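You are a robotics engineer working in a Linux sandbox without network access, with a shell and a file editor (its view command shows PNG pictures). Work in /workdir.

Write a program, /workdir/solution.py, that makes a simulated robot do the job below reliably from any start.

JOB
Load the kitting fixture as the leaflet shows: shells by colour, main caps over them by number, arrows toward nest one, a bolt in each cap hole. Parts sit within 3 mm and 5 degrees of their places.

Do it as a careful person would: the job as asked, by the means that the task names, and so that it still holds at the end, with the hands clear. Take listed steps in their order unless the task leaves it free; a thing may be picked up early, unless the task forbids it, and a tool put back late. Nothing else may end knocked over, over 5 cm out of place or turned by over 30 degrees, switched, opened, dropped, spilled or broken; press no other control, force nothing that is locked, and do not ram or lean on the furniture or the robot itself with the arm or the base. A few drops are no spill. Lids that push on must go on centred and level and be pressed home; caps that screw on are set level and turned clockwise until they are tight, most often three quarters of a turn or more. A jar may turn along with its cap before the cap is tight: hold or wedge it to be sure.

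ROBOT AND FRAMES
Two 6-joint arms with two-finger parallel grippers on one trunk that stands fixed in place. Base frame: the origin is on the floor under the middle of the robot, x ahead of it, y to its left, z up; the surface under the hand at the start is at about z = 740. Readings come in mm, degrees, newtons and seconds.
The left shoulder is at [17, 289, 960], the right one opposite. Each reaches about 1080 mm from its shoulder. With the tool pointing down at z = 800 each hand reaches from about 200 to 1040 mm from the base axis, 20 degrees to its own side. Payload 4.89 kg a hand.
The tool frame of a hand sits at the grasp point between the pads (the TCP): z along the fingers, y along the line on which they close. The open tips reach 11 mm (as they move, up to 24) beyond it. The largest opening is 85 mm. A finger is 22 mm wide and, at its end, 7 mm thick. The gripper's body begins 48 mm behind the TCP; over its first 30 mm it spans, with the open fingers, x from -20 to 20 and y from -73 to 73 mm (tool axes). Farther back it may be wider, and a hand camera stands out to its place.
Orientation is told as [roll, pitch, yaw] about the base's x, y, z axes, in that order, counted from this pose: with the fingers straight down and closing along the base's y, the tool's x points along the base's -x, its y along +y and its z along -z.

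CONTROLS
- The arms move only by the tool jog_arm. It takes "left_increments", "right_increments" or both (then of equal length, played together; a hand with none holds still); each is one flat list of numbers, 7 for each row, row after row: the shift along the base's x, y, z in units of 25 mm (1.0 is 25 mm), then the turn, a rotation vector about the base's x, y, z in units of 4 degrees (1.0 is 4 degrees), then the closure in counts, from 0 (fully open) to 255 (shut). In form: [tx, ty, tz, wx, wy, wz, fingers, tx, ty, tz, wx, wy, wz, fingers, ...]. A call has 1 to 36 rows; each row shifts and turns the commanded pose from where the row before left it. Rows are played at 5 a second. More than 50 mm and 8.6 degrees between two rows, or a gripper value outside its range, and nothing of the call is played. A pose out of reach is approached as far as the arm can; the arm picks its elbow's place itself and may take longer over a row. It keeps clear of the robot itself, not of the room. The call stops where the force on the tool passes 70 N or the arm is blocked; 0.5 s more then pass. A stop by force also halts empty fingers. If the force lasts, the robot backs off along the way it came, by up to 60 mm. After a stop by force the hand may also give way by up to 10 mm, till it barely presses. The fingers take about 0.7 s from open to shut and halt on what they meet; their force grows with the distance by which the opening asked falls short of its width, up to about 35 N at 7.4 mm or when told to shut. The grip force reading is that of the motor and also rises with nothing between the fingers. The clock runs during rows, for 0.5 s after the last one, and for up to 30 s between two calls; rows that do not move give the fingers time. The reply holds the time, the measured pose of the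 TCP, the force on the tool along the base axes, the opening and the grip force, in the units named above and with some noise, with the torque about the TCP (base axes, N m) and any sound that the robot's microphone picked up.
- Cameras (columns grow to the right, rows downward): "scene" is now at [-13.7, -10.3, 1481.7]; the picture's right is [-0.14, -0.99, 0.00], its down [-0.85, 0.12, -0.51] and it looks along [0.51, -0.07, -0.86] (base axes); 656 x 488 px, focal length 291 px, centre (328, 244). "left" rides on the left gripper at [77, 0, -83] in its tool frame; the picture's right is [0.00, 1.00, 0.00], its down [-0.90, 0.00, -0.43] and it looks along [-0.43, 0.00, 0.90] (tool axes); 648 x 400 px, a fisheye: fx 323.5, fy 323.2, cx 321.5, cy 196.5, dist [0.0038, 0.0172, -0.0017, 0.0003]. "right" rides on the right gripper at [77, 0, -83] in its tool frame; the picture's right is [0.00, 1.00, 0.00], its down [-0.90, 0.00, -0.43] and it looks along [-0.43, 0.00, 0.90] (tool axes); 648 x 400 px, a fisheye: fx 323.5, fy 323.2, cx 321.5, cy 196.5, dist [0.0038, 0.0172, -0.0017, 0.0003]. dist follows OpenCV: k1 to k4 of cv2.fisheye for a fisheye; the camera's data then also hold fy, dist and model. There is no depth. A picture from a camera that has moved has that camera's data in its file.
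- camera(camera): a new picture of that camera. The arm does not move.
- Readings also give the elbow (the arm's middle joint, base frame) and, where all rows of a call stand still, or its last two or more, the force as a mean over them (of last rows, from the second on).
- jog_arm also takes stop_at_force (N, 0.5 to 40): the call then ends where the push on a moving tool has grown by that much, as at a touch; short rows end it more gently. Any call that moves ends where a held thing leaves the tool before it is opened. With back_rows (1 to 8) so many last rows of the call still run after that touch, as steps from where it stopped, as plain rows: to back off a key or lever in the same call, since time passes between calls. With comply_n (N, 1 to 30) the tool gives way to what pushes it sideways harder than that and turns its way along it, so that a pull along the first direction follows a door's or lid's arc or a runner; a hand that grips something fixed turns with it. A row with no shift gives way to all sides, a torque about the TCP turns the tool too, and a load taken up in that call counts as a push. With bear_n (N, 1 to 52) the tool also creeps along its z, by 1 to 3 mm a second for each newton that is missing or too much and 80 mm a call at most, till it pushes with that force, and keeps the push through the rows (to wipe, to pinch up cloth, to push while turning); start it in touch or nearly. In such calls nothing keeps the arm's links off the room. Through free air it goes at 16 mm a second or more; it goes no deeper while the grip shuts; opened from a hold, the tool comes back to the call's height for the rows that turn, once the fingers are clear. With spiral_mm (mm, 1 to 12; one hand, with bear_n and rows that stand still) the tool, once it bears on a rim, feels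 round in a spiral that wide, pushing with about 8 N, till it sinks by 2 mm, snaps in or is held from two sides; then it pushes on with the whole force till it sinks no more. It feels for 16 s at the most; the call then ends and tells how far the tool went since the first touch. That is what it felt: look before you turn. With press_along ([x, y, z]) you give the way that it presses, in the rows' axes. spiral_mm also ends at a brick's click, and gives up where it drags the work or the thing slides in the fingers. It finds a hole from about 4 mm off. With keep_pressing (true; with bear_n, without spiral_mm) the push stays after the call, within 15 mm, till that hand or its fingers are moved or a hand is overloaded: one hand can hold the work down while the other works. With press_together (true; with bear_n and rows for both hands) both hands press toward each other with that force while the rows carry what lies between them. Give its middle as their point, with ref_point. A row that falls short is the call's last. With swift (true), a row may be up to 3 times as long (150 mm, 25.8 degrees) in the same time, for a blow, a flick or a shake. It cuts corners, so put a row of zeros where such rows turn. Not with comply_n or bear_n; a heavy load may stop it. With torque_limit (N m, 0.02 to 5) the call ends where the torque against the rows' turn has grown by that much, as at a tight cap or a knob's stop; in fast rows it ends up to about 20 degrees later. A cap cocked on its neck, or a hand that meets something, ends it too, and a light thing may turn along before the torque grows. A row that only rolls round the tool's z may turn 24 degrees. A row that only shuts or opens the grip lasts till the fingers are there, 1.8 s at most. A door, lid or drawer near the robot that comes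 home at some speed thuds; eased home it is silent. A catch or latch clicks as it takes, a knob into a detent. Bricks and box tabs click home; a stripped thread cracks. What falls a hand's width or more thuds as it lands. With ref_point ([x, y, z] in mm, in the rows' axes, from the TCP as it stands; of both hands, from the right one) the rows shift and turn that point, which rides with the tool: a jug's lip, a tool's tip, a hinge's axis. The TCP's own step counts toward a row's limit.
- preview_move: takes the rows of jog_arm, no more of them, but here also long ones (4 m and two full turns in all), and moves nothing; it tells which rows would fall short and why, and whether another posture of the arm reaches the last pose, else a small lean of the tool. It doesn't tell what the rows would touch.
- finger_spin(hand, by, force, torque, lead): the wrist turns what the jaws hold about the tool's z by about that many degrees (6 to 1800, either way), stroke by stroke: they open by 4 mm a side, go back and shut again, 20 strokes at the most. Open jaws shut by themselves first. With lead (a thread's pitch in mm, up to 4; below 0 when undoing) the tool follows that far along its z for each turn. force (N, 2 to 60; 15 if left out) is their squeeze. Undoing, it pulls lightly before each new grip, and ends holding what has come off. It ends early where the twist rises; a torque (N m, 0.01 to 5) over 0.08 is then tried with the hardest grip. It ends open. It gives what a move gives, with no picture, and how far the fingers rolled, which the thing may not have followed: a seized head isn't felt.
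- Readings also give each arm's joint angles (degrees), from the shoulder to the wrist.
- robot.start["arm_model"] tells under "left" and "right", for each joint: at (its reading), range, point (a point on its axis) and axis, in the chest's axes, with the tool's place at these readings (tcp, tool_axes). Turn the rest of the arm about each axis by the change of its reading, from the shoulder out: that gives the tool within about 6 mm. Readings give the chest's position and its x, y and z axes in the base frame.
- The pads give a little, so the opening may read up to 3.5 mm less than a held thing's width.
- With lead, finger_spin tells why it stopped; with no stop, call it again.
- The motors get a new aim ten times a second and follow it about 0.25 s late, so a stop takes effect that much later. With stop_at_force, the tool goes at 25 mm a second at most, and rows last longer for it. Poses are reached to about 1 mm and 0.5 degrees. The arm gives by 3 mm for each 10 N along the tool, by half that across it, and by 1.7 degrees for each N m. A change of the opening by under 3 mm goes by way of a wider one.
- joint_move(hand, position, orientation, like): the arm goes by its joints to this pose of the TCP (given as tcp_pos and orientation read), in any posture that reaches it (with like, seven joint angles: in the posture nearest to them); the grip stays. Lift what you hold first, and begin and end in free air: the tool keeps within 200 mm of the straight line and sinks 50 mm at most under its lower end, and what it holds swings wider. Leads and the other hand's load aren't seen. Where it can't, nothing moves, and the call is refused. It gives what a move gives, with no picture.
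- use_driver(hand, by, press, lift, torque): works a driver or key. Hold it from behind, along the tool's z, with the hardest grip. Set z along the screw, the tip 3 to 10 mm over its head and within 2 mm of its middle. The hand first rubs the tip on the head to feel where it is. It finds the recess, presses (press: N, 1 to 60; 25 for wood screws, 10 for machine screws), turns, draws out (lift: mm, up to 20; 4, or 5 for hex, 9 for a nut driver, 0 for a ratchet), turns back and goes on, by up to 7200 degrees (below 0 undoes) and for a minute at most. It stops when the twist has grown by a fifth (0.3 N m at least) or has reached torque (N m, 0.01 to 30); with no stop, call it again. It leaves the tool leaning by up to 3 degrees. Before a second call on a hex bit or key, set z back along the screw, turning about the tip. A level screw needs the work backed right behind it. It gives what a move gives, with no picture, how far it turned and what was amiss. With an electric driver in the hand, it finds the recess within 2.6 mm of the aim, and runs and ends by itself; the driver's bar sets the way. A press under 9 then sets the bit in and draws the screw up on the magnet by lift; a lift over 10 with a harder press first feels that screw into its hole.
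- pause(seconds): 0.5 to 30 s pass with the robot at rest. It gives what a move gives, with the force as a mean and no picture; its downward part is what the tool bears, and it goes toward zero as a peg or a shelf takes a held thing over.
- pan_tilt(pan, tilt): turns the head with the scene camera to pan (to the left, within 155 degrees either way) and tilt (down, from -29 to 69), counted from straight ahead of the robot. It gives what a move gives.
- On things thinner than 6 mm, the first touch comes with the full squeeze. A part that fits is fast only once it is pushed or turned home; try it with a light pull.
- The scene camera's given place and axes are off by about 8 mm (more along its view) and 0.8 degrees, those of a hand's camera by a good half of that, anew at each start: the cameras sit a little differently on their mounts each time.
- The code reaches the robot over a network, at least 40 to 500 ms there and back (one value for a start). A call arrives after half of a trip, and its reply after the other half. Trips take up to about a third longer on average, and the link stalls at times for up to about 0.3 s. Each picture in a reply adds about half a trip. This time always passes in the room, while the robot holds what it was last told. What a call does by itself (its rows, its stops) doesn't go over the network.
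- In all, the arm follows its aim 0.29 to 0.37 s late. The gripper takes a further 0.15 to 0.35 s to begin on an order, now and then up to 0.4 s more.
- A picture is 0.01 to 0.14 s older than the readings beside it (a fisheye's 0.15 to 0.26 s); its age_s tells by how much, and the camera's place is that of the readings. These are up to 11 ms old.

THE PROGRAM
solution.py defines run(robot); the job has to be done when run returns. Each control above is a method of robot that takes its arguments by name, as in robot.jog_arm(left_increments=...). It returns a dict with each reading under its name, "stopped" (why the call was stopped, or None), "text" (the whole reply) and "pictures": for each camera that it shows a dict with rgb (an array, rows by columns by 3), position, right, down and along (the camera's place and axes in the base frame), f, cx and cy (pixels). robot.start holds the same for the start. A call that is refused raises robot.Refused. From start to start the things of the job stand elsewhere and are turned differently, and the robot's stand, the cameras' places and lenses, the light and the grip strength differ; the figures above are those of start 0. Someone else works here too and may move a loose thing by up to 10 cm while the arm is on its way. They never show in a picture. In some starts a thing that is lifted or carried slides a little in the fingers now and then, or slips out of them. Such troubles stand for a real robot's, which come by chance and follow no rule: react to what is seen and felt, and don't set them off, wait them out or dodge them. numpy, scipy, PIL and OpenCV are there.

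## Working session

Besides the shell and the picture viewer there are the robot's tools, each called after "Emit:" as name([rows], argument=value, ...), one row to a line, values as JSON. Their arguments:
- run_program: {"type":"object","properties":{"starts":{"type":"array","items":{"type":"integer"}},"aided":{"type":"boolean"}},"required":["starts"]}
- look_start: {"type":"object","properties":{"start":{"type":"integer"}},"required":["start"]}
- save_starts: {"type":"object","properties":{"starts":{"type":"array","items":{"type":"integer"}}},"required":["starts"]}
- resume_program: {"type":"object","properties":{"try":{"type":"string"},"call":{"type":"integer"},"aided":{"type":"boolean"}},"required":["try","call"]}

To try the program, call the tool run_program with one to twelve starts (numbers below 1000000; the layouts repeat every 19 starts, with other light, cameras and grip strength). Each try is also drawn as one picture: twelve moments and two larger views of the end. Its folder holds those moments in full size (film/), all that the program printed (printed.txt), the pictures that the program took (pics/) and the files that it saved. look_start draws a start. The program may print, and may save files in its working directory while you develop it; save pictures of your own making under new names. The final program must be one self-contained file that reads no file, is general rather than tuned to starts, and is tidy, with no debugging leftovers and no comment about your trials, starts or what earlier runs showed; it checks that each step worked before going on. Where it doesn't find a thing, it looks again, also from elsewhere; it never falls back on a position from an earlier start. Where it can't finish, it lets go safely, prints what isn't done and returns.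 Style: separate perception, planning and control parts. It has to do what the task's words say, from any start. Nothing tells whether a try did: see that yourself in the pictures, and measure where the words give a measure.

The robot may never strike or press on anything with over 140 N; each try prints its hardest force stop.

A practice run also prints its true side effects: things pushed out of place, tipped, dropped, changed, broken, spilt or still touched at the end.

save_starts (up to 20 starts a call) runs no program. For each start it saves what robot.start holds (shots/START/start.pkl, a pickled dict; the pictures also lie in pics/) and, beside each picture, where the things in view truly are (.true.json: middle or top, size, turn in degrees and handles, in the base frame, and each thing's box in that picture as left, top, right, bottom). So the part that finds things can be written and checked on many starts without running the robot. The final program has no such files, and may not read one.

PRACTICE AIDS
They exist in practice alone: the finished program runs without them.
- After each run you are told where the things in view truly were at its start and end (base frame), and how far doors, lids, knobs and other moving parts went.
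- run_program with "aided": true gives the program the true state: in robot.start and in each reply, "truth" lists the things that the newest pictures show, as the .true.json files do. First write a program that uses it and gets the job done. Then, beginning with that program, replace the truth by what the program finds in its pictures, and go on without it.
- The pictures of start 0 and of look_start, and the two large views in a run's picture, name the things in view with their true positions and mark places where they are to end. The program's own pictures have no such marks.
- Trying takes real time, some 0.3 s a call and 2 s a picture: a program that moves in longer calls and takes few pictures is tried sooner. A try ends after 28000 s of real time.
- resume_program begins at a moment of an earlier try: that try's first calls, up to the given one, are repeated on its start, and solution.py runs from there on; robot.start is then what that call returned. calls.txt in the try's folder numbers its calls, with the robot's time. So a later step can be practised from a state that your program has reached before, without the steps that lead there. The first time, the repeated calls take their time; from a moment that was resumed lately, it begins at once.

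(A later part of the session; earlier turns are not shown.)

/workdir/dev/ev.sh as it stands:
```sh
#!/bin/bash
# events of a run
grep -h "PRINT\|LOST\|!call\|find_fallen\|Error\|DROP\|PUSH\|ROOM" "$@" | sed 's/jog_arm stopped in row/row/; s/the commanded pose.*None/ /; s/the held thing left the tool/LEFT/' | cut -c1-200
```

```bash
cd /workdir; for s in 28 30; do echo == $s; dev/ev.sh runs/017_start$s/log.txt; done
```

```text
== 28
 282.2    !call 180 row 12 (right hand): LEFT;   [] [498.2, -170.6, 805.8] F [-0.2, -0.4, -0.1] gap 0.1
 286.1 PRINT yellow shell: it slipped out of the fingers
 286.1    LOST yellow shell in note_drop [ 498.7 -170.3  780.8]
 305.9    find_fallen yellow shell [48, 49, 50] [ 490.3 -159.6  748.9   43.7  -99.1 -101.4] s0.80 a0.42 e0.74 n2206   3.8s
 334.6    find_fallen yellow shell [49, 50, 51, 52, 53] [ 490.1 -159.9  750.4   43.1 -100.6  -99.4] s0.90 a0.54 e0.78 n9367   4.6s
 378.6    LOST yellow shell in note_absent [ 451.  -149.   753.2]
 378.6    LOST yellow shell in put_down [ 451.  -149.   753.2]
 397.5    find_fallen yellow shell [59, 60, 61] [ 456.7 -146.5  749.4  -65.1  -74.2   76.2] s0.76 a0.37 e0.73 n2423   4.5s
 426.8    find_fallen yellow shell [61, 60, 62, 63, 64] [ 456.8 -146.5  750.5   73.6  -63.9  -63.5] s0.90 a0.53 e0.76 n9316   6.3s
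 478.1    !call 280 row 3 (right hand): LEFT;   [] [453.0, -61.3, 783.6] F [-0.6, 0.1, 0.1] gap 0.2
 482.1 PRINT yellow shell: it slipped out of the fingers
 482.1    LOST yellow shell in note_drop [453.  -61.4 765.6]
 503.2    find_fallen yellow shell [72, 73, 74] [476.5 -62.3 749.4  66.8 -73.1 -73.1] s0.79 a0.41 e0.75 n2484   5.3s
 533.8    find_fallen yellow shell [73, 74, 75, 76, 77] [476.1 -62.3 750.   67.  -73.2 -72.8] s0.88 a0.51 e0.78 n9025   6.9s
 570.7    !call 321 row 3 (right hand): the force on the tool passed its limit at 70 N (t None [] [468.8, 32.2, 770.9] F [0.7, 0.7, 0.3] gap 53.5
 571.7 PRINT yellow shell: the right arm stopped: stopped in row 3 (right hand): the force on the tool passed its limit at 70 N (the readings are from after the stop); the commanded pose is now the me
 577.3    LOST yellow shell in note_drop [451.2  29.6 778.4]
 597.8    find_fallen yellow shell [82, 83, 84] [453.5  22.  740.   -0.7  -0.   90.9] s0.97 a0.64 e0.92 n7583   4.6s
 627.4    find_fallen yellow shell [84, 83, 85, 86, 87] [453.2  22.3 740.5  -0.1  -0.3  91. ] s0.97 a0.64 e0.91 n27457   5.4s
 802.7 DROP cap 2 [ 0.6 92.3 97.7]
 805.0 PRINT cap 2: it slipped out of the fingers
 805.0    LOST cap 2 in note_drop [636.3  42.2 837.7]
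 824.1    find_fallen cap 2 [111, 112, 113] [636.8  94.7 753.6   0.2  -0.2   0.1] s0.81 a0.18 e0.76 n23225  TRUE d=[ 0.7 -0.4 -0. ] yaw=-90.0 tilt=0 4.2s
 852.9    find_fallen cap 2 [112, 113, 114, 115, 116] [636.8  94.4 754.   -0.1  -0.2   0.1] s0.79 a0.24 e0.78 n71287  TRUE d=[ 0.7 -0.6  0.4] yaw=-90.0 tilt=0 6.0s
1129.2    !call 649 row 8 (right hand): LEFT;   [] [471.2, -347.6, 892.0] F [-0.5, -0.2, 0.4] gap 0.0
1131.6 PRINT bolt: it slipped out of the fingers
1131.6    LOST bolt in note_drop [ 470.9 -347.3  843.9]
1150.3    find_fallen bolt [159, 160, 161] [ 465.1 -422.8  748.1    0.2   -0.1   -0. ] s0.90 a0.45 e0.78 n3282  TRUE d=[1.1 0.  0.8] yaw=-1.0 tilt=0 5.5s
1178.2    find_fallen bolt [161, 159, 162, 163, 164] [ 465.2 -422.4  748.2    0.5   -0.2   -0.1] s0.91 a0.48 e0.71 n11446  TRUE d=[1.  0.2 1. ] yaw=-1.0 tilt=0 5.5s
1246.2 DROP bolt [-44.3  94.3 145.6]
1246.2    !call 707 jog_arm  thud, thud [] [591.2, 44.6, 933.6] F [-0.2, 0.9, -0.6] gap 0.0
1248.3 PRINT bolt: it slipped out of the fingers
1248.3    LOST bolt in note_drop [591.4  44.2 885.6]
1266.6    find_fallen bolt [174, 175, 176] None   3.2s
1299.0    find_fallen bolt [177, 178, 179, 180] None   5.1s
1338.2    find_fallen bolt [181, 182, 183, 184, 185, 186] [ 575.2 -246.9  791.5   30.8   88.2   25.1] s0.95 a0.16 e0.55 n474   8.0s
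1373.7    find_fallen bolt [181, 182, 187, 188, 189] [ 638.8 -242.9  814.   162.6   -4.   -71.3] s0.96 a0.07 e0.51 n1211   4.0s
1373.7 PUSH bolt {} False call 761 0.0s
1422.0 ROOM bolt True call 782
1422.0 PUSH bolt {} False call 782 0.0s
1422.0 ROOM bolt False call 782
1422.0 PUSH bolt {'anyhow': True} False call 782 5.5s
1422.0    LOST bolt in advance [ 604.4 -243.8  782.4]
1422.0 PRINT bolt: no way to grip it was found
1450.0    find_fallen bolt [196, 197, 198] None   3.8s
1489.5    find_fallen bolt [199, 200, 201, 202] [ 629.7 -156.7  821.5  -11.8  121.6   32.9] s0.95 a0.22 e0.52 n1587   4.8s
1514.6    find_fallen bolt [202, 200, 203, 204, 205] None   4.8s
1556.2    find_fallen bolt [206, 207, 208, 209, 210, 211] None   7.9s
1627.1    find_fallen bolt [212, 213, 214, 215, 216, 217, 218, 219, 220, 221, 222, 223] [ 576.2 -154.2  790.1  -18.3   90.5  -13.5] s0.95 a0.13 e0.42 n1027   14.0s
1653.5    find_fallen bolt [217, 216, 224] None   2.3s
1653.5 PRINT bolt: it was not found
1679.7    find_fallen bolt [225, 226, 227] None   4.2s
1719.9    find_fallen bolt [228, 229, 230, 231] None   4.2s
1759.2    find_fallen bolt [232, 233, 234, 235, 236, 237] [ 575.5 -246.7  790.5   -2.9   88.6   -7.3] s0.95 a0.19 e0.57 n486   7.6s
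1794.5    find_fallen bolt [232, 233, 238, 239, 240] [ 669.2 -243.   796.9  130.6   -6.5 -118. ] s0.93 a0.08 e0.43 n2202   4.6s
1894.0    !call 995 row 17 (right hand): LEFT;   [] [507.3, -222.0, 850.2] F [0.2, -0.2, 0.1] gap 0.0
1898.2 PRINT bolt: it slipped out of the fingers
1898.2    LOST bolt in note_drop [ 508.9 -222.8  800.5]
1917.4    find_fallen bolt [255, 256, 257] [ 495.2 -334.8  745.9  -72.3   53.4   46.7] s0.90 a0.58 e0.90 n2744   4.3s
1943.9    find_fallen bolt [257, 256, 258, 259, 260] [ 495.3 -334.6  745.5   -6.2  113.3  120.4] s0.91 a0.59 e0.84 n10280   4.1s
2034.5    LOST bolt in confirm [ 622.7 -243.   792.2]
2052.9    find_fallen bolt [278, 279, 280] None   3.7s
2091.6    find_fallen bolt [281, 282, 283, 284] None   4.1s
2130.0    find_fallen bolt [285, 286, 287, 288, 289, 290] [ 574.2 -250.5  796.2  -20.2   94.6  -20.2] s0.87 a0.05 e0.44 n553   6.3s
2164.7    find_fallen bolt [285, 286, 291, 292, 293] [ 667.6 -218.9  798.5 -154.8  -11.6   60.8] s0.90 a-0.06 e0.63 n1248   4.7s
2164.7 PUSH bolt {} False call 1134 0.1s
2224.1 ROOM bolt True call 1161
2224.1 PUSH bolt {} False call 1161 0.1s
2263.0 ROOM bolt True call 1185
2263.0 PUSH bolt {} False call 1185 0.1s
2298.9 ROOM bolt True call 1207
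2298.9 PUSH bolt {} False call 1207 0.1s
2298.9 ROOM bolt False call 1207
2320.2    LOST bolt in push_free [ 672.6 -210.6  765.3]
2321.9 PUSH bolt {'anyhow': True} True call 1214 5.2s
2321.9 PRINT Stopped: the job takes too long
2330.8 PRINT Not in place: bolt, bolt, bolt, bolt
== 30
 201.1 DROP blue shell [-75.  132.9  74.8]
 203.4 PRINT blue shell: it slipped out of the fingers
 203.4    LOST blue shell in note_drop [560.2  83.  814.9]
 225.0    find_fallen blue shell [29, 30, 31] [535.8  58.  757.  -27.  104.3 140.8] s0.85 a0.43 e0.77 n3319  TRUE d=[-0.  -0.6  1.4] yaw=-126.0 tilt=76 4.4s
 256.6    find_fallen blue shell [30, 29, 32, 33, 34] [536.2  58.2 756.9 -27.1 104.4 140.3] s0.90 a0.50 e0.81 n11410  TRUE d=[ 0.4 -0.3  1.3] yaw=-126.0 tilt=76 6.5s
 309.9    LOST blue shell in confirm [451.   21.  749.5]
 309.9    LOST blue shell in put_down [451.   21.  749.5]
 331.2    find_fallen blue shell [41, 42, 43] [413.1  18.2 749.8  56.6  85.9  86. ] s0.68 a0.13 e0.67 n2155  TRUE d=[ 0.3 -0.6  0.8] yaw=40.0 tilt=90 5.4s
 365.3    find_fallen blue shell [42, 43, 44, 45, 46] [413.5  18.4 750.   56.7  85.8  86.1] s0.79 a0.29 e0.73 n8347  TRUE d=[ 0.7 -0.4  1. ] yaw=40.0 tilt=90 4.5s
 479.1    !call 225 jog_arm  None ['left hand out of reach, approached as far as the arm can'] [433.9, 211.2, 766.4] F [-0.4, 0.1, -1.6] gap 53.3
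 480.6 PRINT blue shell: the left arm stopped: out of reach
 483.4    !call 228 jog_arm  None ['left hand out of reach, approached as far as the arm can'] [432.9, 211.8, 767.1] F [-0.3, 0.1, -0.6] gap 53.3
 484.5    LOST blue shell in note_drop [450.6 211.6 770.8]
 486.7    !call 232 jog_arm  thud [] [424.5, 211.0, 999.5] F [0.1, -0.2, 0.8] gap 85.3
 508.0    find_fallen blue shell [61, 62, 63] [457.4 162.6 740.2  -1.3  -0.9  89.2] s0.96 a0.63 e0.86 n6704  TRUE d=[ 0.1 -0.4  0.5] yaw=179.0 tilt=0 4.2s
 539.6    find_fallen blue shell [63, 61, 64, 65, 66] [457.  162.6 740.4  -0.2  -0.2 -91.4] s0.96 a0.63 e0.81 n23222  TRUE d=[-0.  -0.3  0.7] yaw=179.0 tilt=0 5.9s
 551.6 PRINT blue shell: it slipped out of the fingers
1054.1 DROP bolt [ 32.6 -22.1 145.4]
1056.5 PRINT bolt: it slipped out of the fingers
1056.5    LOST bolt in note_drop [668.  -72.1 885.5]
1078.1    find_fallen bolt [132, 133, 134] [ 599.2 -107.6  759.7  -57.3   70.1  -57.1] s0.92 a0.41 e0.80 n2567  TRUE d=[-0.3  0.2  1.2] yaw=-82.0 tilt=86 5.5s
1112.0    find_fallen bolt [133, 132, 135, 136, 137] [ 599.4 -107.6  759.5   -4.8   85.5    0.7] s0.94 a0.48 e0.78 n7051  TRUE d=[-0.1  0.3  1. ] yaw=-82.0 tilt=86 5.3s
1147.3    LOST bolt in push_free [ 480.5 -104.2  763. ]
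1149.2 PUSH bolt {} True call 557 1.4s
1172.4    find_fallen bolt [138, 139, 140] [439.4 -94.7 745.1 -39.8  78.2 -33.3] s0.92 a0.59 e0.84 n2425  TRUE d=[-0.2  0.3  0.3] yaw=-87.0 tilt=86 3.8s
1201.7    find_fallen bolt [139, 140, 141, 142, 143] [439.4 -94.7 745.2 -34.9  79.5 -28.1] s0.93 a0.61 e0.83 n8540  TRUE d=[-0.2  0.3  0.7] yaw=-87.0 tilt=86 4.5s
1317.5 DROP bolt [  95.  -159.1  106.6]
1319.6 PRINT bolt: it slipped out of the fingers
1319.6    LOST bolt in note_drop [ 730.5 -208.9  846.6]
1341.2    find_fallen bolt [158, 159, 160] [682.7 101.3 786.8  45.6 106.5 -78.4] s0.93 a0.05 e0.50 n353   4.6s
1341.2    find_fallen bolt [158, 159] [681.5  97.4 792.7  34.6 112.6 -86.2] s0.82 a-0.04 e0.50 n589   1.5s
1341.2 PUSH bolt {} False call 649 0.0s
1392.3 ROOM bolt True call 670
1392.3 PUSH bolt {} False call 670 0.0s
1438.4 ROOM bolt True call 692
1438.4 PUSH bolt {} False call 692 0.0s
1479.9 ROOM bolt True call 713
1479.9 PUSH bolt {} False call 713 0.0s
1479.9 ROOM bolt False call 713
1504.4    LOST bolt in push_free [745.7  74.5 783.8]
1506.3 PUSH bolt {'anyhow': True} True call 720 6.2s
1528.2    find_fallen bolt [179, 180, 181] [611.7 119.2 800.7 -28.   96.1 -16.7] s0.90 a0.04 e0.43 n2039   3.2s
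1558.8    find_fallen bolt [179, 181, 182, 183, 184] None   4.0s
1607.9    find_fallen bolt [185, 186, 187, 188] None   4.5s
1655.8    find_fallen bolt [189, 190, 191, 192, 193, 194] None   8.4s
1739.4    find_fallen bolt [195, 196, 197, 198, 199, 200, 201, 202, 203, 204, 205, 206] None   12.3s
1739.4 PRINT bolt: it was not found
1779.3    find_fallen bolt [207, 208, 209] None   3.8s
1822.8    find_fallen bolt [210, 211, 212, 213] [ 657.3   50.4  794.4  109.1    7.1 -118. ] s0.93 a-0.03 e0.73 n358   3.7s
1843.7    find_fallen bolt [211, 213, 214, 215] None   3.7s
1882.4    find_fallen bolt [216, 217, 218, 219, 220, 221] [ 752.4 -250.9  740.6   -0.5   -0.4   32.9] s0.89 a0.13 e0.88 n1116  TRUE d=[-0.1  0.4  1.3] yaw=-25.0 tilt=0 8.5s
1915.1    find_fallen bolt [218, 219, 222, 223, 224] [ 752.  -250.9  740.3   -0.1   -0.1 -110.9] s0.91 a0.38 e0.86 n8666  TRUE d=[0.  0.2 1. ] yaw=-25.0 tilt=0 4.4s
2317.3 PRINT Stopped: the job takes too long
2324.7 PRINT Not in place: bolt
```

```bash
cd /workdir; awk '$1>534 && $1<580' runs/017_start28/log.txt | cut -c1-230; echo; awk '$1>365 && $1<490' runs/017_start30/log.txt | cut -c1-230; echo; awk '$1>539 && $1<600' runs/017_start30/log.txt | cut -c1-230
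```

```text
 548.9    track yellow shell [78] [477.5 -62.5 749.5  66.6 -73.3 -73.3] s0.98 a0.67 e0.67 n13723 d [ 1.4 -0.2  0.  -0.   0.  -0.5]  0.1s
 550.7    settle [-0.1  0.  -0.6]
 552.6    feel [ 0.8 -0.9  1.2] F [-0.3, -0.2, 0.2]
 552.6    track yellow shell [79] [480.  -61.4 749.5  66.4 -73.7 -73.7] s0.97 a0.67 e0.62 n26240 d [ 2.5  1.2  0.   0.   0.  -0.5]  0.1s
 555.1    close 52 53.5 misreading [-0.  -1.5  0.3 -4.4  0.2 -0.2] 24.7 call 311
 555.1    release [-184.7   81.     0.     0.     0.   -90. ] tool [468.9  31.  763.3  45.1  -0. ] fall 11.1 n 33 1.8s
 558.3    find_in_hand yellow shell [80] [479.1 -63.9 764.6  64.6 -69.2 -74.9] s0.98 a0.67 e0.72 n26941 slide [ 0.  -1.   0.  -0.8  0.1 -0.3]  0.3s
 558.3    release [-184.7   81.     0.     0.     0.   -90. ] tool [468.9  32.  763.8  45.   -0.4] fall 11.5 n 33 1.9s
 565.9    find_in_hand yellow shell [81] [451.7  30.2 780.7  -0.7  -0.5 -89.8] s0.99 a0.65 e0.94 n29094 slide [ 4.4  1.  -5.8  1.  -4.2  0.3]  0.6s
 570.7    !call 321 jog_arm stopped in row 3 (right hand): the force on the tool passed its limit at 70 N (t None [] [468.8, 32.2, 770.9] F [0.7, 0.7, 0.3] gap 53.5
 571.7 PRINT yellow shell: the right arm stopped: stopped in row 3 (right hand): the force on the tool passed its limit at 70 N (the readings are from after the stop); the commanded pose is now the measured one
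 575.2    feel [-0.2  0.5 28.2] F [-0.1, -0.8, 1.0]
 577.3    LOST yellow shell in note_drop [451.2  29.6 778.4]

 365.3    find_fallen blue shell [42, 43, 44, 45, 46] [413.5  18.4 750.   56.7  85.8  86.1] s0.79 a0.29 e0.73 n8347  TRUE d=[ 0.7 -0.4  1. ] yaw=40.0 tilt=90 4.5s
 365.3    track green shell [42, 43, 44, 45, 46] [458.3 109.6 740.   -0.    0.  150.6] s0.97 a0.63 e0.79 n21584 d [ 0.2  0.3  0.  -0.  -0.  -0.2] TRUE d=[0.3 0.6 0.3] yaw=-119.0 tilt=0 0.4s
 365.3 transfer blue shell call 166 ('left', '[423.4  22.6 766.2  45.   23.1]', 52, 72) 1.9s
 377.7    track blue shell [47] [414.2  18.8 749.5  57.4  85.2  85.2] s0.87 a0.41 e0.80 n941 d [ 0.8  0.2  0.   0.  -0.  -1. ] TRUE d=[ 1.5 -0.2  0.5] yaw=40.0 tilt=90 0.1s
 381.5    settle [ 0.  -0.1  0.1]
 383.6    feel [-0.1 -0.  -0.4] F [1.2, -0.2, -0.5]
 383.6    track blue shell [48] [414.4  18.9 749.5  57.4  85.1  85.1] s0.88 a0.36 e0.61 n2063 d [ 0.2  0.   0.   0.  -0.  -0.2] TRUE d=[ 1.7 -0.2  0.5] yaw=40.0 tilt=90 0.1s
 386.8    close 52 53.3 misreading [ 0.1 -0.7  0.8 -6.1  0.2  0.3] 34.3 call 174
 386.8    release [-184.3  260.9    0.     0.     0.    90. ] tool [434.7 211.  763.3  45.   -0. ] fall 12.8 n 38 1.8s
 393.8    find_in_hand blue shell [49] [514.9  73.8 767.9  14.4  29.   92.6] s1.00 a0.21 e0.72 n1996 slide [-1.3 -0.2  0.2  0.1  5.2 -0.2] TRUE d=[0.9 0.1 0.5] yaw=-178.0 tilt=30 0.5s
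 393.8    release [-197.6   70.9    9.5   69.3   69.3   69.3] tool [447.4  21.2 766.8  39.8  -0.2] fall 0.0 n 23 2.9s
 402.6    find_in_hand blue shell [50] [440.1  20.5 773.3  60.   60.2  74.8] s0.73 a0.05 e0.48 n1990 slide [ 1.1  0.3 -0.4  0.1 -6.1  0.2] TRUE d=[ 2.  -0.4  1.1] yaw=177.0 tilt=85 0.3s
 406.5    settle [ 0.1 -0.2 -0.6]
 408.8    feel [-0.1 -0.2  1.1] F [-0.6, 0.2, 4.2]
 413.2    track blue shell [51] [437.   21.1 749.5  69.   69.7  69.7] s0.89 a0.44 e0.85 n777 d [-0.8  0.3  0.   0.  -0.   0.5] TRUE d=[1.2 0.3 0.5] yaw=17.0 tilt=90 0.1s
 413.2 transfer blue shell call 188 ('left', '[447.8  21.2 766.2  45.    0.5]', 52, 72) 2.1s
 418.5    track blue shell [52] [437.3  20.9 749.5  69.3  69.2  69.2] s0.89 a0.43 e0.82 n904 d [ 0.3 -0.4  0.   0.  -0.  -0.6] TRUE d=[ 1.6 -0.1  0.5] yaw=17.0 tilt=90 0.1s
 420.9    settle [-0.2 -0.5  0. ]
 423.1    feel [ 0.   0.7 -0.3] F [1.0, -0.2, 0.6]
 423.1    track blue shell [53] [437.3  20.9 749.5  69.4  69.1  69.1] s0.91 a0.36 e0.65 n2049 d [-0.  -0.   0.   0.  -0.  -0.2] TRUE d=[ 1.5 -0.1  0.5] yaw=17.0 tilt=90 0.1s
 426.3    close 52 53.2 misreading [ 0.1  0.1  0.4 -4.5  0.4  0.6] 34.8 call 195
 426.3    release [-184.3  260.9    0.     0.     0.    90. ] tool [434.6 211.  763.3  45.   -0. ] fall 12.5 n 34 1.5s
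 432.3    find_in_hand blue shell [54] [511.6  78.1 766.3  28.1  28.4  87.2] s1.00 a0.13 e0.70 n2166 slide [-1.4  0.3 -1.3  0.4  5.1  0.3] TRUE d=[-0.6  0.1  2. ] yaw=-179.0 tilt=35 0.7s
 432.3    release [-184.3  274.2    9.5   90.    -0.    -0. ] tool [450.7 215.3 765.8  39.9 -89.6] fall 0.0 n 45 1.4s
 440.2    find_in_hand blue shell [55] [451.4 222.9 774.4  81.4  -0.3   1.1] s0.88 a0.19 e0.55 n1852 slide [ 1.5  0.5  0.4 -0.3 -4.1 -0.4] TRUE d=[ 0.5 -1.2  2.3] yaw=99.0 tilt=85 0.5s
 445.7    settle [0.1 0.  0.2]
 448.0    feel [0.2 0.2 2.2] F [0.0, 0.0, 0.7]
 452.2    track blue shell [56] [450.8 224.8 749.5  90.    0.1   0.1] s0.87 a0.45 e0.83 n801 d [-0.2  0.6  0.  -0.  -0.   0.1] TRUE d=[-0.2 -1.4  0.5] yaw=-73.0 tilt=90 0.1s
 452.2 transfer blue shell call 210 ('left', '[450.8 214.1 766.2  45.  -89.9]', 52, 72) 2.4s
 457.8    track blue shell [57] [450.9 224.9 749.5  90.    0.4   0.4] s0.88 a0.48 e0.84 n913 d [ 0.2  0.1  0.  -0.  -0.   0.4] TRUE d=[-0.  -1.3  0.5] yaw=-73.0 tilt=90 0.1s
 460.2    settle [ 0.3 -0.1  0.1]
 462.3    feel [-0.   0.3  0.4] F [0.3, 0.1, -0.4]
 462.3    track blue shell [58] [451.1 224.6 749.5  90.   -0.5  -0.5] s0.90 a0.44 e0.57 n2036 d [-0.1 -0.3  0.  -0.  -0.  -1.1] TRUE d=[-0.1 -1.6  0.5] yaw=-73.0 tilt=90 0.1s
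 465.5    close 52 53.3 misreading [ 0.2  1.3  0.5 -6.5  0.2  0.8] 34.5 call 217
 465.5    release [-184.3  260.9    0.     0.     0.    90. ] tool [433.9 211.  763.4  44.8  -0. ] fall 13.1 n 53 1.5s
 468.9    find_in_hand blue shell [59] [451.4 223.2 774.7  82.4  -0.2   1.2] s0.69 a-0.03 e0.46 n2141 slide [-0.3  0.4 -0.5 -0.1 -1.  -0.1] TRUE d=[ 0.5 -1.9  3.4] yaw=-84.0 tilt=90 0.3s
 468.9    release [-184.3  260.9    0.     0.     0.    90. ] tool [434.  210.6 763.5  43.8  -0.1] fall 13.8 n 52 1.9s
 476.5    find_in_hand blue shell [60] [448.7 211.3 780.9  -1.8  -1.8  91.7] s0.90 a-0.02 e0.75 n1883 slide [-1.  -0.7  0.2 -0.7  4.3 -0.3] TRUE d=[-2.8  0.3  1.2] yaw=-180.0 tilt=1 0.5s
 479.1    settle [-0.  -0.2  0.4]
 479.1    !call 225 jog_arm  None ['left hand out of reach, approached as far as the arm can'] [433.9, 211.2, 766.4] F [-0.4, 0.1, -1.6] gap 53.3
 480.6 PRINT blue shell: the left arm stopped: out of reach
 483.4    !call 228 jog_arm  None ['left hand out of reach, approached as far as the arm can'] [432.9, 211.8, 767.1] F [-0.3, 0.1, -0.6] gap 53.3
 484.5    LOST blue shell in note_drop [450.6 211.6 770.8]
 486.7    !call 232 jog_arm  thud [] [424.5, 211.0, 999.5] F [0.1, -0.2, 0.8] gap 85.3

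 539.6    find_fallen blue shell [63, 61, 64, 65, 66] [457.  162.6 740.4  -0.2  -0.2 -91.4] s0.96 a0.63 e0.81 n23222  TRUE d=[-0.  -0.3  0.7] yaw=179.0 tilt=0 5.9s
 539.6    track green shell [63, 61, 64, 65, 66] [457.7 106.5 740.    0.   -0.  154. ] s0.97 a0.63 e0.78 n22500 d [-0.7 -3.1  0.   0.  -0.   3.4] TRUE d=[ 0.7 -0.5  0.3] yaw=-116.0 tilt=0 0.4s
 539.6 transfer blue shell call 252 ('left', '[457.  162.7 776.4   0.   88.6]', 19, 39) 1.7s
 551.6 PRINT blue shell: it slipped out of the fingers
 553.8 transfer blue shell call 258 ('left', '[457.  162.7 776.4   0.   88.6]', 19, 39) 1.5s
 558.1    track blue shell [67] [456.9 162.6 740.    0.    0.  -91.4] s0.97 a0.64 e0.81 n7757 d [-0.  -0.1  0.   0.   0.  -0.1] TRUE d=[-0.1 -0.4  0.3] yaw=179.0 tilt=0 0.1s
 560.5    settle [ 0.3 -0.5 -0.6]
 562.6    feel [-0.5 -0.5  0. ] F [-1.1, -0.1, -0.7]
 562.6    track blue shell [68] [456.9 162.8 740.    0.    0.  -91.6] s0.94 a0.61 e0.78 n13606 d [-0.   0.2  0.   0.  -0.  -0.1] TRUE d=[-0.1 -0.2  0.3] yaw=179.0 tilt=0 0.1s
 566.1    close 19 18.6 misreading [ 1.7 -0.2  2.6  0.  -0.  -0. ] 34.9 call 265
 566.1    release [  0. 186.  34.   0.   0. 180.] tool [634.6 136.1 810.4   0.1   0. ] fall 0.0 n 31 0.2s
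 569.1    find_in_hand blue shell [69] [ 486.2  157.4  782.5    0.5    0.  -115.2] s0.82 a0.31 e0.85 n14397 slide [-0.4 -0.2 -0.4  0.3 -0.4 -0.6] TRUE d=[-0.9 -0.7  2.8] yaw=154.0 tilt=0 0.4s
 569.1    release [  0. 186.  34.   0.   0. 180.] tool [634.2 136.4 810.    0.5  -0.6] fall 0.0 n 23 0.2s
 575.1    find_in_hand blue shell [70] [633.8 136.4 814.    0.3   0.  179.8] s0.89 a0.39 e0.90 n14343 slide [-0.3  0.3 -0.2 -0.1  0.3  0. ] TRUE d=[-1.2  0.4  3.3] yaw=89.0 tilt=1 0.5s
 579.2    settle [ 0.4  0.  -0.1]
 581.0    feel [ 0.5 -0.2  1.7] F [-0.4, -0.9, 0.2]
 585.2    track blue shell [71] [636.7 135.9 774.2  -0.3  -3.    0. ] s0.99 a0.65 e0.98 n6898 d [ 0.7 -0.2  0.2 -0.3 -3.  -0. ] TRUE d=[ 1.  -0.   0.4] yaw=90.0 tilt=0 0.1s
 585.2 transfer red shell call 279 ('left', '[ 487.8 -100.7  776.4    0.   -72.4]', 19, 39) 1.2s
 592.6    track red shell [72] [ 488.  -100.4  740.    -0.     0.   107.3] s0.96 a0.63 e0.92 n7753 d [ 0.2  0.3  0.  -0.  -0.  -0.3] TRUE d=[-0.  -0.4  0.3] yaw=17.0 tilt=0 0.2s
 595.1    settle [ 0.4 -0.3 -0.1]
 597.2    feel [0.3 0.1 0.2] F [0.7, -0.4, -0.2]
 597.2    track red shell [73] [ 488.3 -100.6  740.    -0.     0.   107.6] s0.94 a0.60 e0.87 n13676 d [ 0.3 -0.2  0.  -0.   0.   0.3] TRUE d=[ 0.3 -0.6  0.3] yaw=17.0 tilt=0 0.1s
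```

```bash
cd /workdir; for s in 32 29; do echo == $s; dev/ev.sh runs/017_start$s/log.txt | cut -c1-170; done
```

```text
== 32
 171.0 DROP blue shell [-34.8 169.   86.1]
 173.0 PRINT blue shell: it slipped out of the fingers
 173.0    LOST blue shell in note_drop [499.9 119.6 827.2]
 193.0    find_fallen blue shell [29, 30, 31] [442.3  86.  748.4 -18.    6.4 138. ] s0.97 a0.63 e0.87 n7255  TRUE d=[-0.3  0.2  1.2] yaw=49.0 tilt=16 4.3s
 222.8    find_fallen blue shell [31, 29, 32, 33, 34] [442.2  86.  748.   -5.4 -14.2 -41.1] s0.97 a0.64 e0.84 n24363  TRUE d=[-0.3  0.3  0.8] yaw=49.0 tilt=16 5.6s
 280.5 DROP red shell [-0.1 96.7 85.7]
 282.6 PRINT red shell: it slipped out of the fingers
 282.6    LOST red shell in note_drop [534.5  47.4 825.7]
 303.0    find_fallen red shell [43, 44, 45] [476.   -7.3 780.2   5.3 164.7  -0.3] s1.00 a0.20 e0.86 n2871  TRUE d=[0.4 0.5 0.4] yaw=87.0 tilt=169 4.2s
 331.6    find_fallen red shell [45, 43, 46, 47, 48] [476.5  -7.2 780.2 179.   -5.2  16.6] s1.00 a0.28 e0.79 n9734  TRUE d=[-0.1  0.6  0.2] yaw=87.0 tilt=169 4.5s
 374.9    LOST red shell in put_down [351.    1.  749.5]
 394.9    find_fallen red shell [54, 55, 56] [335.2  -7.9 749.6  50.2  92.8  93. ] s0.81 a0.30 e0.76 n1984  TRUE d=[-0.7  0.4  0.6] yaw=34.0 tilt=90 3.5s
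 423.6    find_fallen red shell [55, 56, 57, 58, 59] [335.4  -7.7 749.9 -81.5  43.8 -44.6] s0.84 a0.33 e0.80 n8145  TRUE d=[-0.5  0.5  1. ] yaw=34.0 tilt=90 5.3s
 442.9    LOST red shell in miss [347.   -0.1 749.5]
 442.9 PRINT red shell: the fingers did not get hold of it
 466.4    find_fallen red shell [62, 63, 64] [331.   17.1 749.5  27.2 111.9 112. ] s0.83 a0.35 e0.73 n1868  TRUE d=[0.1 0.9 0.5] yaw=78.0 tilt=90 4.0s
 496.5    find_fallen red shell [63, 64, 65, 66, 67] [331.   17.1 750.1  27.2 111.5 112. ] s0.85 a0.38 e0.78 n7897  TRUE d=[0.1 0.9 1.1] yaw=78.0 tilt=90 5.8s
 529.8    !call 267 jog_arm  None ['right hand out of reach, approached as far as the arm can'] [336.5, 22.2, 777.5] F [0.3, 0.7, -0.5] gap 53.1
 531.6 PRINT red shell: the right arm stopped: out of reach
 533.7    !call 270 jog_arm  None ['right hand out of reach, approached as far as the arm can'] [335.8, 21.2, 776.7] F [-0.1, -0.9, -0.7] gap 53.1
 534.7    LOST red shell in note_drop [350.2  30.  779.8]
 536.6    !call 274 jog_arm  thud [] [323.0, 30.7, 996.9] F [-0.4, 0.0, -0.3] gap 85.0
 556.0    find_fallen red shell [72, 73, 74] [ 326.     2.8  750.3    6.8 -125.2 -126. ] s0.80 a0.42 e0.82 n2355  TRUE d=[-0.1  1.   1.4] yaw=98.0 tilt=90 3.8s
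 585.1    find_fallen red shell [73, 74, 75, 76, 77] [ 326.     2.7  750.2    6.  -125.4 -124.8] s0.88 a0.46 e0.81 n9108  TRUE d=[-0.2  0.9  1.1] yaw=98.0 tilt=90 5.9s
 649.2    !call 331 jog_arm  None ['right hand out of reach, approached as far as the arm can'] [337.8, 2.6, 777.6] F [0.2, -0.5, -1.0] gap 53.2
 651.1 PRINT red shell: the right arm stopped: out of reach
 653.3    !call 334 jog_arm  None ['right hand out of reach, approached as far as the arm can'] [337.7, 2.4, 778.0] F [-0.3, 0.8, 0.1] gap 53.2
 654.2    LOST red shell in note_drop [350.6  10.9 782.3]
 656.2    !call 338 jog_arm  thud [] [326.5, 25.7, 996.3] F [-0.1, 0.3, 0.4] gap 85.3
 676.7    find_fallen red shell [87, 88, 89] [ 306.5   18.1  766.6 -178.3    0.3  -24.1] s0.95 a0.60 e0.72 n2823  TRUE d=[1.  0.1 0.8] yaw=-89.0 tilt=169 5.0s
 707.2    find_fallen red shell [89, 87, 90, 91, 92] [306.2  18.3 766.3  -0.6 169.1   0. ] s0.95 a0.62 e0.66 n9734  TRUE d=[-0.3  0.3  0.3] yaw=-89.0 tilt=169 5.3s
 750.7    LOST red shell in put_down [351.   31.  749.5]
 771.2    find_fallen red shell [98, 99, 100] [335.3  22.  749.8 -79.2  43.6 -46.7] s0.77 a0.27 e0.76 n1993  TRUE d=[-0.5  0.9  1.5] yaw=-134.0 tilt=90 4.5s
 801.4    find_fallen red shell [99, 100, 101, 102, 103] [335.   22.  750.2 -80.9  45.5 -46.3] s0.85 a0.32 e0.79 n8029  TRUE d=[-0.6  0.9  1.4] yaw=-134.0 tilt=90 6.1s
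 874.0 DROP green shell [-0.1 -0.1 84.9]
 876.2 PRINT green shell: it slipped out of the fingers
 876.2    LOST green shell in note_drop [534.7 -49.4 824.9]
 896.6    find_fallen green shell [113, 114, 115] [ 462.7  -18.5  755.     1.9   -0.5 -147. ] s0.97 a0.65 e0.83 n7458  TRUE d=[-0.7  0.5  1.2] yaw=-57.0 tilt=0 4.5s
 927.5    find_fallen green shell [114, 113, 116, 117, 118] [ 462.6  -18.5  754.8    1.1   -0.7 -147.1] s0.97 a0.65 e0.84 n24681  TRUE d=[-0.6  0.6  1. ] yaw=-57.0 tilt=0
1227.5 DROP bolt [ 30.8 246.3 127.2]
1229.7 PRINT bolt: it slipped out of the fingers
1229.7    LOST bolt in note_drop [565.5 197.1 867.2]
1249.0    find_fallen bolt [162, 163, 164] [555.7 243.4 740.5   0.1   0.1 -64.6] s0.91 a0.56 e0.83 n3344  TRUE d=[-0.2  0.3  1.2] yaw=-47.0 tilt=0 3.3s
1276.6    find_fallen bolt [163, 164, 165, 166, 167] [ 555.7  243.6  740.2    0.1    0.1 -135.7] s0.92 a0.59 e0.81 n10827  TRUE d=[-0.3  0.5  0.9] yaw=-47.0 tilt=0 4.9s
1899.7 PRINT The fixture is loaded.
== 29
 227.8 DROP red shell [-6.  88.3 84.8]
 230.2 PRINT red shell: it slipped out of the fingers
 230.2    LOST red shell in note_drop [528.5 187.8 824.9]
 252.0    find_fallen red shell [34, 35, 36] [ 486.1  161.6  765.7  -34.9 -109.3  111.7] s0.79 a0.02 e0.68 n2103  TRUE d=[ 0.1 -1.7  2.8] yaw=81.0 tilt=90 4.5s
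 284.4    find_fallen red shell [36, 35, 37, 38, 39] [ 484.8  162.7  764.4  -29.2 -110.8  110.9] s0.83 a0.20 e0.78 n8572  TRUE d=[-0.7 -0.9  1.4] yaw=81.0 tilt=90 5.9s
 298.1    LOST red shell in confirm [478.3 151.1 764.4]
 298.1 PRINT red shell: it is not where it was
 324.6    find_fallen red shell [41, 42, 43] [ 485.3  162.3  765.2  -30.7 -110.6  111.9] s0.85 a0.16 e0.69 n2430  TRUE d=[-0.3 -1.2  2.3] yaw=81.0 tilt=90 4.2s
 356.6    find_fallen red shell [43, 42, 44, 45, 46] [ 484.8  162.6  764.2  -30.  -110.2  111.4] s0.87 a0.26 e0.77 n8451  TRUE d=[-0.8 -1.   1.3] yaw=81.0 tilt=90 5.1s
 476.2    LOST red shell in put_down [341.  251.  753.2]
 498.5    find_fallen red shell [62, 63, 64] [333.5 252.3 741.4   1.2  -0.6 170.8] s0.95 a0.64 e0.83 n6892  TRUE d=[-0.3 -0.8  1.7] yaw=-100.0 tilt=0 4.8s
 531.6    find_fallen red shell [63, 64, 65, 66, 67] [334.1 252.5 740.9  -1.3  -0.3 170.5] s0.96 a0.64 e0.79 n23332  TRUE d=[-0.1 -0.5  1.1] yaw=-100.0 tilt=0 5.8s
 599.0 DROP green shell [ 0.5  0.2 85.2]
 601.3 PRINT green shell: it slipped out of the fingers
 601.3    LOST green shell in note_drop [535.2  99.8 825.2]
 624.2    find_fallen green shell [76, 77, 78] [ 488.9  147.6  779.6   -7.1 -172.5   -0.8] s1.00 a0.23 e0.77 n2827  TRUE d=[ 0.2 -0.2 -0.5] yaw=85.0 tilt=169 3.5s
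 655.1    find_fallen green shell [77, 76, 79, 80, 81] [ 488.8  147.7  780.    -7.2 -170.8   -0.8] s1.00 a0.28 e0.74 n9500  TRUE d=[-0.3 -0.1 -0.1] yaw=85.0 tilt=169 6.0s
 700.7    LOST green shell in put_down [351.  151.  753.2]
 721.3    find_fallen green shell [87, 88, 89] [ 351.9  146.   764.6 -125.4  125.4    5.7] s0.93 a0.54 e0.65 n2692  TRUE d=[-0.3 -2.  -1.6] yaw=1.0 tilt=169 4.0s
 753.0    find_fallen green shell [89, 88, 90, 91, 92] [ 351.8  146.2  765.2 -123.2 -124.6   -5.2] s0.95 a0.57 e0.69 n9337  TRUE d=[-0.4 -1.4 -1. ] yaw=1.0 tilt=169 5.8s
 798.8    LOST green shell in put_down [341.   61.  749.5]
 821.8    find_fallen green shell [98, 99, 100] [331.8  46.2 749.7  23.3 114.5 114.6] s0.70 a0.16 e0.68 n2274  TRUE d=[-1.  -0.6  0.7] yaw=83.0 tilt=90 4.8s
 854.0    find_fallen green shell [99, 100, 101, 102, 103] [331.9  46.3 750.2  23.1 114.  114.3] s0.83 a0.35 e0.73 n8751  TRUE d=[-0.8 -0.5  1.3] yaw=83.0 tilt=90 6.0s
 905.4    LOST green shell in put_down [341.  241.  753.2]
 927.7    find_fallen green shell [109, 110, 111] [340.6 241.7 740.2   0.3  -0.  -49.2] s0.96 a0.62 e0.81 n6930  TRUE d=[-0.4 -0.4  0.5] yaw=-140.0 tilt=0 4.4s
 959.1    find_fallen green shell [110, 111, 112, 113, 114] [340.7 241.8 740.4   0.5   0.1 -49.5] s0.96 a0.62 e0.78 n23943  TRUE d=[-0.4 -0.3  0.6] yaw=-140.0 tilt=0 6.1s
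1056.8 DROP yellow shell [  -0.3 -185.4   84.6]
1058.9 PRINT yellow shell: it slipped out of the fingers
1058.9    LOST yellow shell in note_drop [534.6 -85.8 824.6]
1081.1    find_fallen yellow shell [128, 129, 130] [534.4 -85.7 775.5   1.   -1.1  -0.1] s0.97 a0.63 e0.92 n8247   3.6s
1108.3    find_fallen yellow shell [129, 130, 131, 132, 133] [ 534.5  -86.   775.5    2.1   -0.2 -179.9] s0.98 a0.64 e0.92 n24854   4.4s
1139.9 DROP cap 5 [-138.1 -124.2   88.9]
1142.2 PRINT cap 5: it slipped out of the fingers
1142.2    LOST cap 5 in note_drop [396.7 -24.7 828.9]
1163.8    find_fallen cap 5 [136, 137, 138] [362.9  -7.3 739.7   0.   -0.1  -9.4] s0.90 a0.57 e0.68 n22090   3.0s
1193.5    find_fallen cap 5 [137, 138, 139, 140, 141] [363.   -7.3 739.7  -0.1  -0.1  -9.4] s0.89 a0.56 e0.70 n71176   4.4s
1267.8 DROP cap 4 [-46.1 -83.9 104.3]
1270.2 PRINT cap 4: it slipped out of the fingers
1270.2    LOST cap 4 in note_drop [488.8  15.5 844.7]
1270.2    !call 588 row 3 (left hand): LEFT;   [] [489.3, 16.1, 873.2] F [1.1, -0.1, -1.6] gap 0.0
1292.4    find_fallen cap 4 [150, 151, 152] [454.4  20.7 771.6   2.2 -34.3   8.2] s0.89 a0.28 e0.71 n23186  TRUE d=[-0.  -0.6 -0.1] yaw=-82.0 tilt=35 2.8s
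1320.9    find_fallen cap 4 [152, 150, 153, 154, 155] [454.6  20.8 771.7   2.4 -34.5   8.2] s0.89 a0.29 e0.74 n68523  TRUE d=[ 0.1 -0.6 -0. ] yaw=-82.0 tilt=35 4.6s
1438.8 DROP cap 2 [131.6 168.3  77.9]
1440.9 PRINT cap 2: it slipped out of the fingers
1440.9    LOST cap 2 in note_drop [666.1 268.  817.9]
1463.0    find_fallen cap 2 [168, 169, 170] [677.9 282.1 739.9   0.2   0.   41.5] s0.89 a0.56 e0.66 n20929  TRUE d=[-0.  -1.   0.3] yaw=-49.0 tilt=0 3.8s
1492.8    find_fallen cap 2 [169, 170, 171, 172, 173] [678.3 281.9 739.6  -0.2  -0.   41.5] s0.91 a0.56 e0.66 n69363  TRUE d=[ 0.3 -1.  -0. ] yaw=-49.0 tilt=0 4.0s
1718.0 DROP bolt [  38.6 -254.2   74.1]
1720.3 PRINT bolt: it slipped out of the fingers
1720.3    LOST bolt in note_drop [ 573.4 -154.7  814.1]
1744.0    find_fallen bolt [204, 205, 206] [ 524.4 -179.2  745.   -36.4   78.1  -18.8] s0.96 a0.66 e0.80 n2450  TRUE d=[-0.2 -0.5  0.5] yaw=-76.0 tilt=86 4.3s
1773.0    find_fallen bolt [205, 206, 207, 208, 209] [ 524.6 -179.   745.3   33.1   83.9   55.6] s0.95 a0.63 e0.76 n8001  TRUE d=[-0.1 -0.3  0.9] yaw=-76.0 tilt=86 3.7s
1804.4    LOST bolt in push_free [ 661.1 -168.5  748.9]
1806.4 PUSH bolt {} True call 839 1.1s
1829.2    find_fallen bolt [210, 211, 212] [ 603.1 -184.9  744.   -59.3   61.6  -14.7] s0.83 a0.50 e0.89 n2532  TRUE d=[-0.6 -0.3 -0.2] yaw=-55.0 tilt=86 3.9s
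1859.2    find_fallen bolt [211, 212, 213, 214, 215] [ 603.1 -184.7  745.   -58.6   62.8  -13.2] s0.86 a0.55 e0.84 n9178  TRUE d=[-0.7 -0.   0.5] yaw=-55.0 tilt=86 4.0s
2056.3 DROP bolt [-129.8  -29.8   59.8]
2138.8 DROP bolt [ -61.9 -296.4  102.2]
2140.9 PRINT bolt: it slipped out of the fingers
2140.9    LOST bolt in note_drop [ 473.  -197.   842.2]
2162.2    find_fallen bolt [253, 254, 255] [ 547.2 -205.7  789.7 -115.3   56.    87.2] s0.84 a0.51 e0.87 n2857   4.8s
2191.8    find_fallen bolt [254, 255, 256, 257, 258] [ 547.2 -205.9  789.6 -115.7   51.9   85.6] s0.83 a0.51 e0.85 n9603   3.5s
2251.7    !call 1062 row 8 (right hand): LEFT;   [] [469.6, -318.3, 841.3] F [-0.4, -0.9, -0.6] gap 0.3
2254.6 PRINT bolt: it slipped out of the fingers
2254.6    LOST bolt in note_drop [ 458.1 -318.2  816.6]
2276.2    find_fallen bolt [266, 267, 268] [ 422.9 -368.8  745.    -3.3   85.9    9.9] s0.92 a0.59 e0.89 n2517   5.9s
2307.0    find_fallen bolt [268, 266, 269, 270, 271] [ 422.7 -368.7  744.9   -4.9   85.5    8.3] s0.91 a0.59 e0.87 n9233   3.8s
2307.0 PRINT Stopped: the job takes too long
2319.8 PRINT Not in place: bolt, bolt
```

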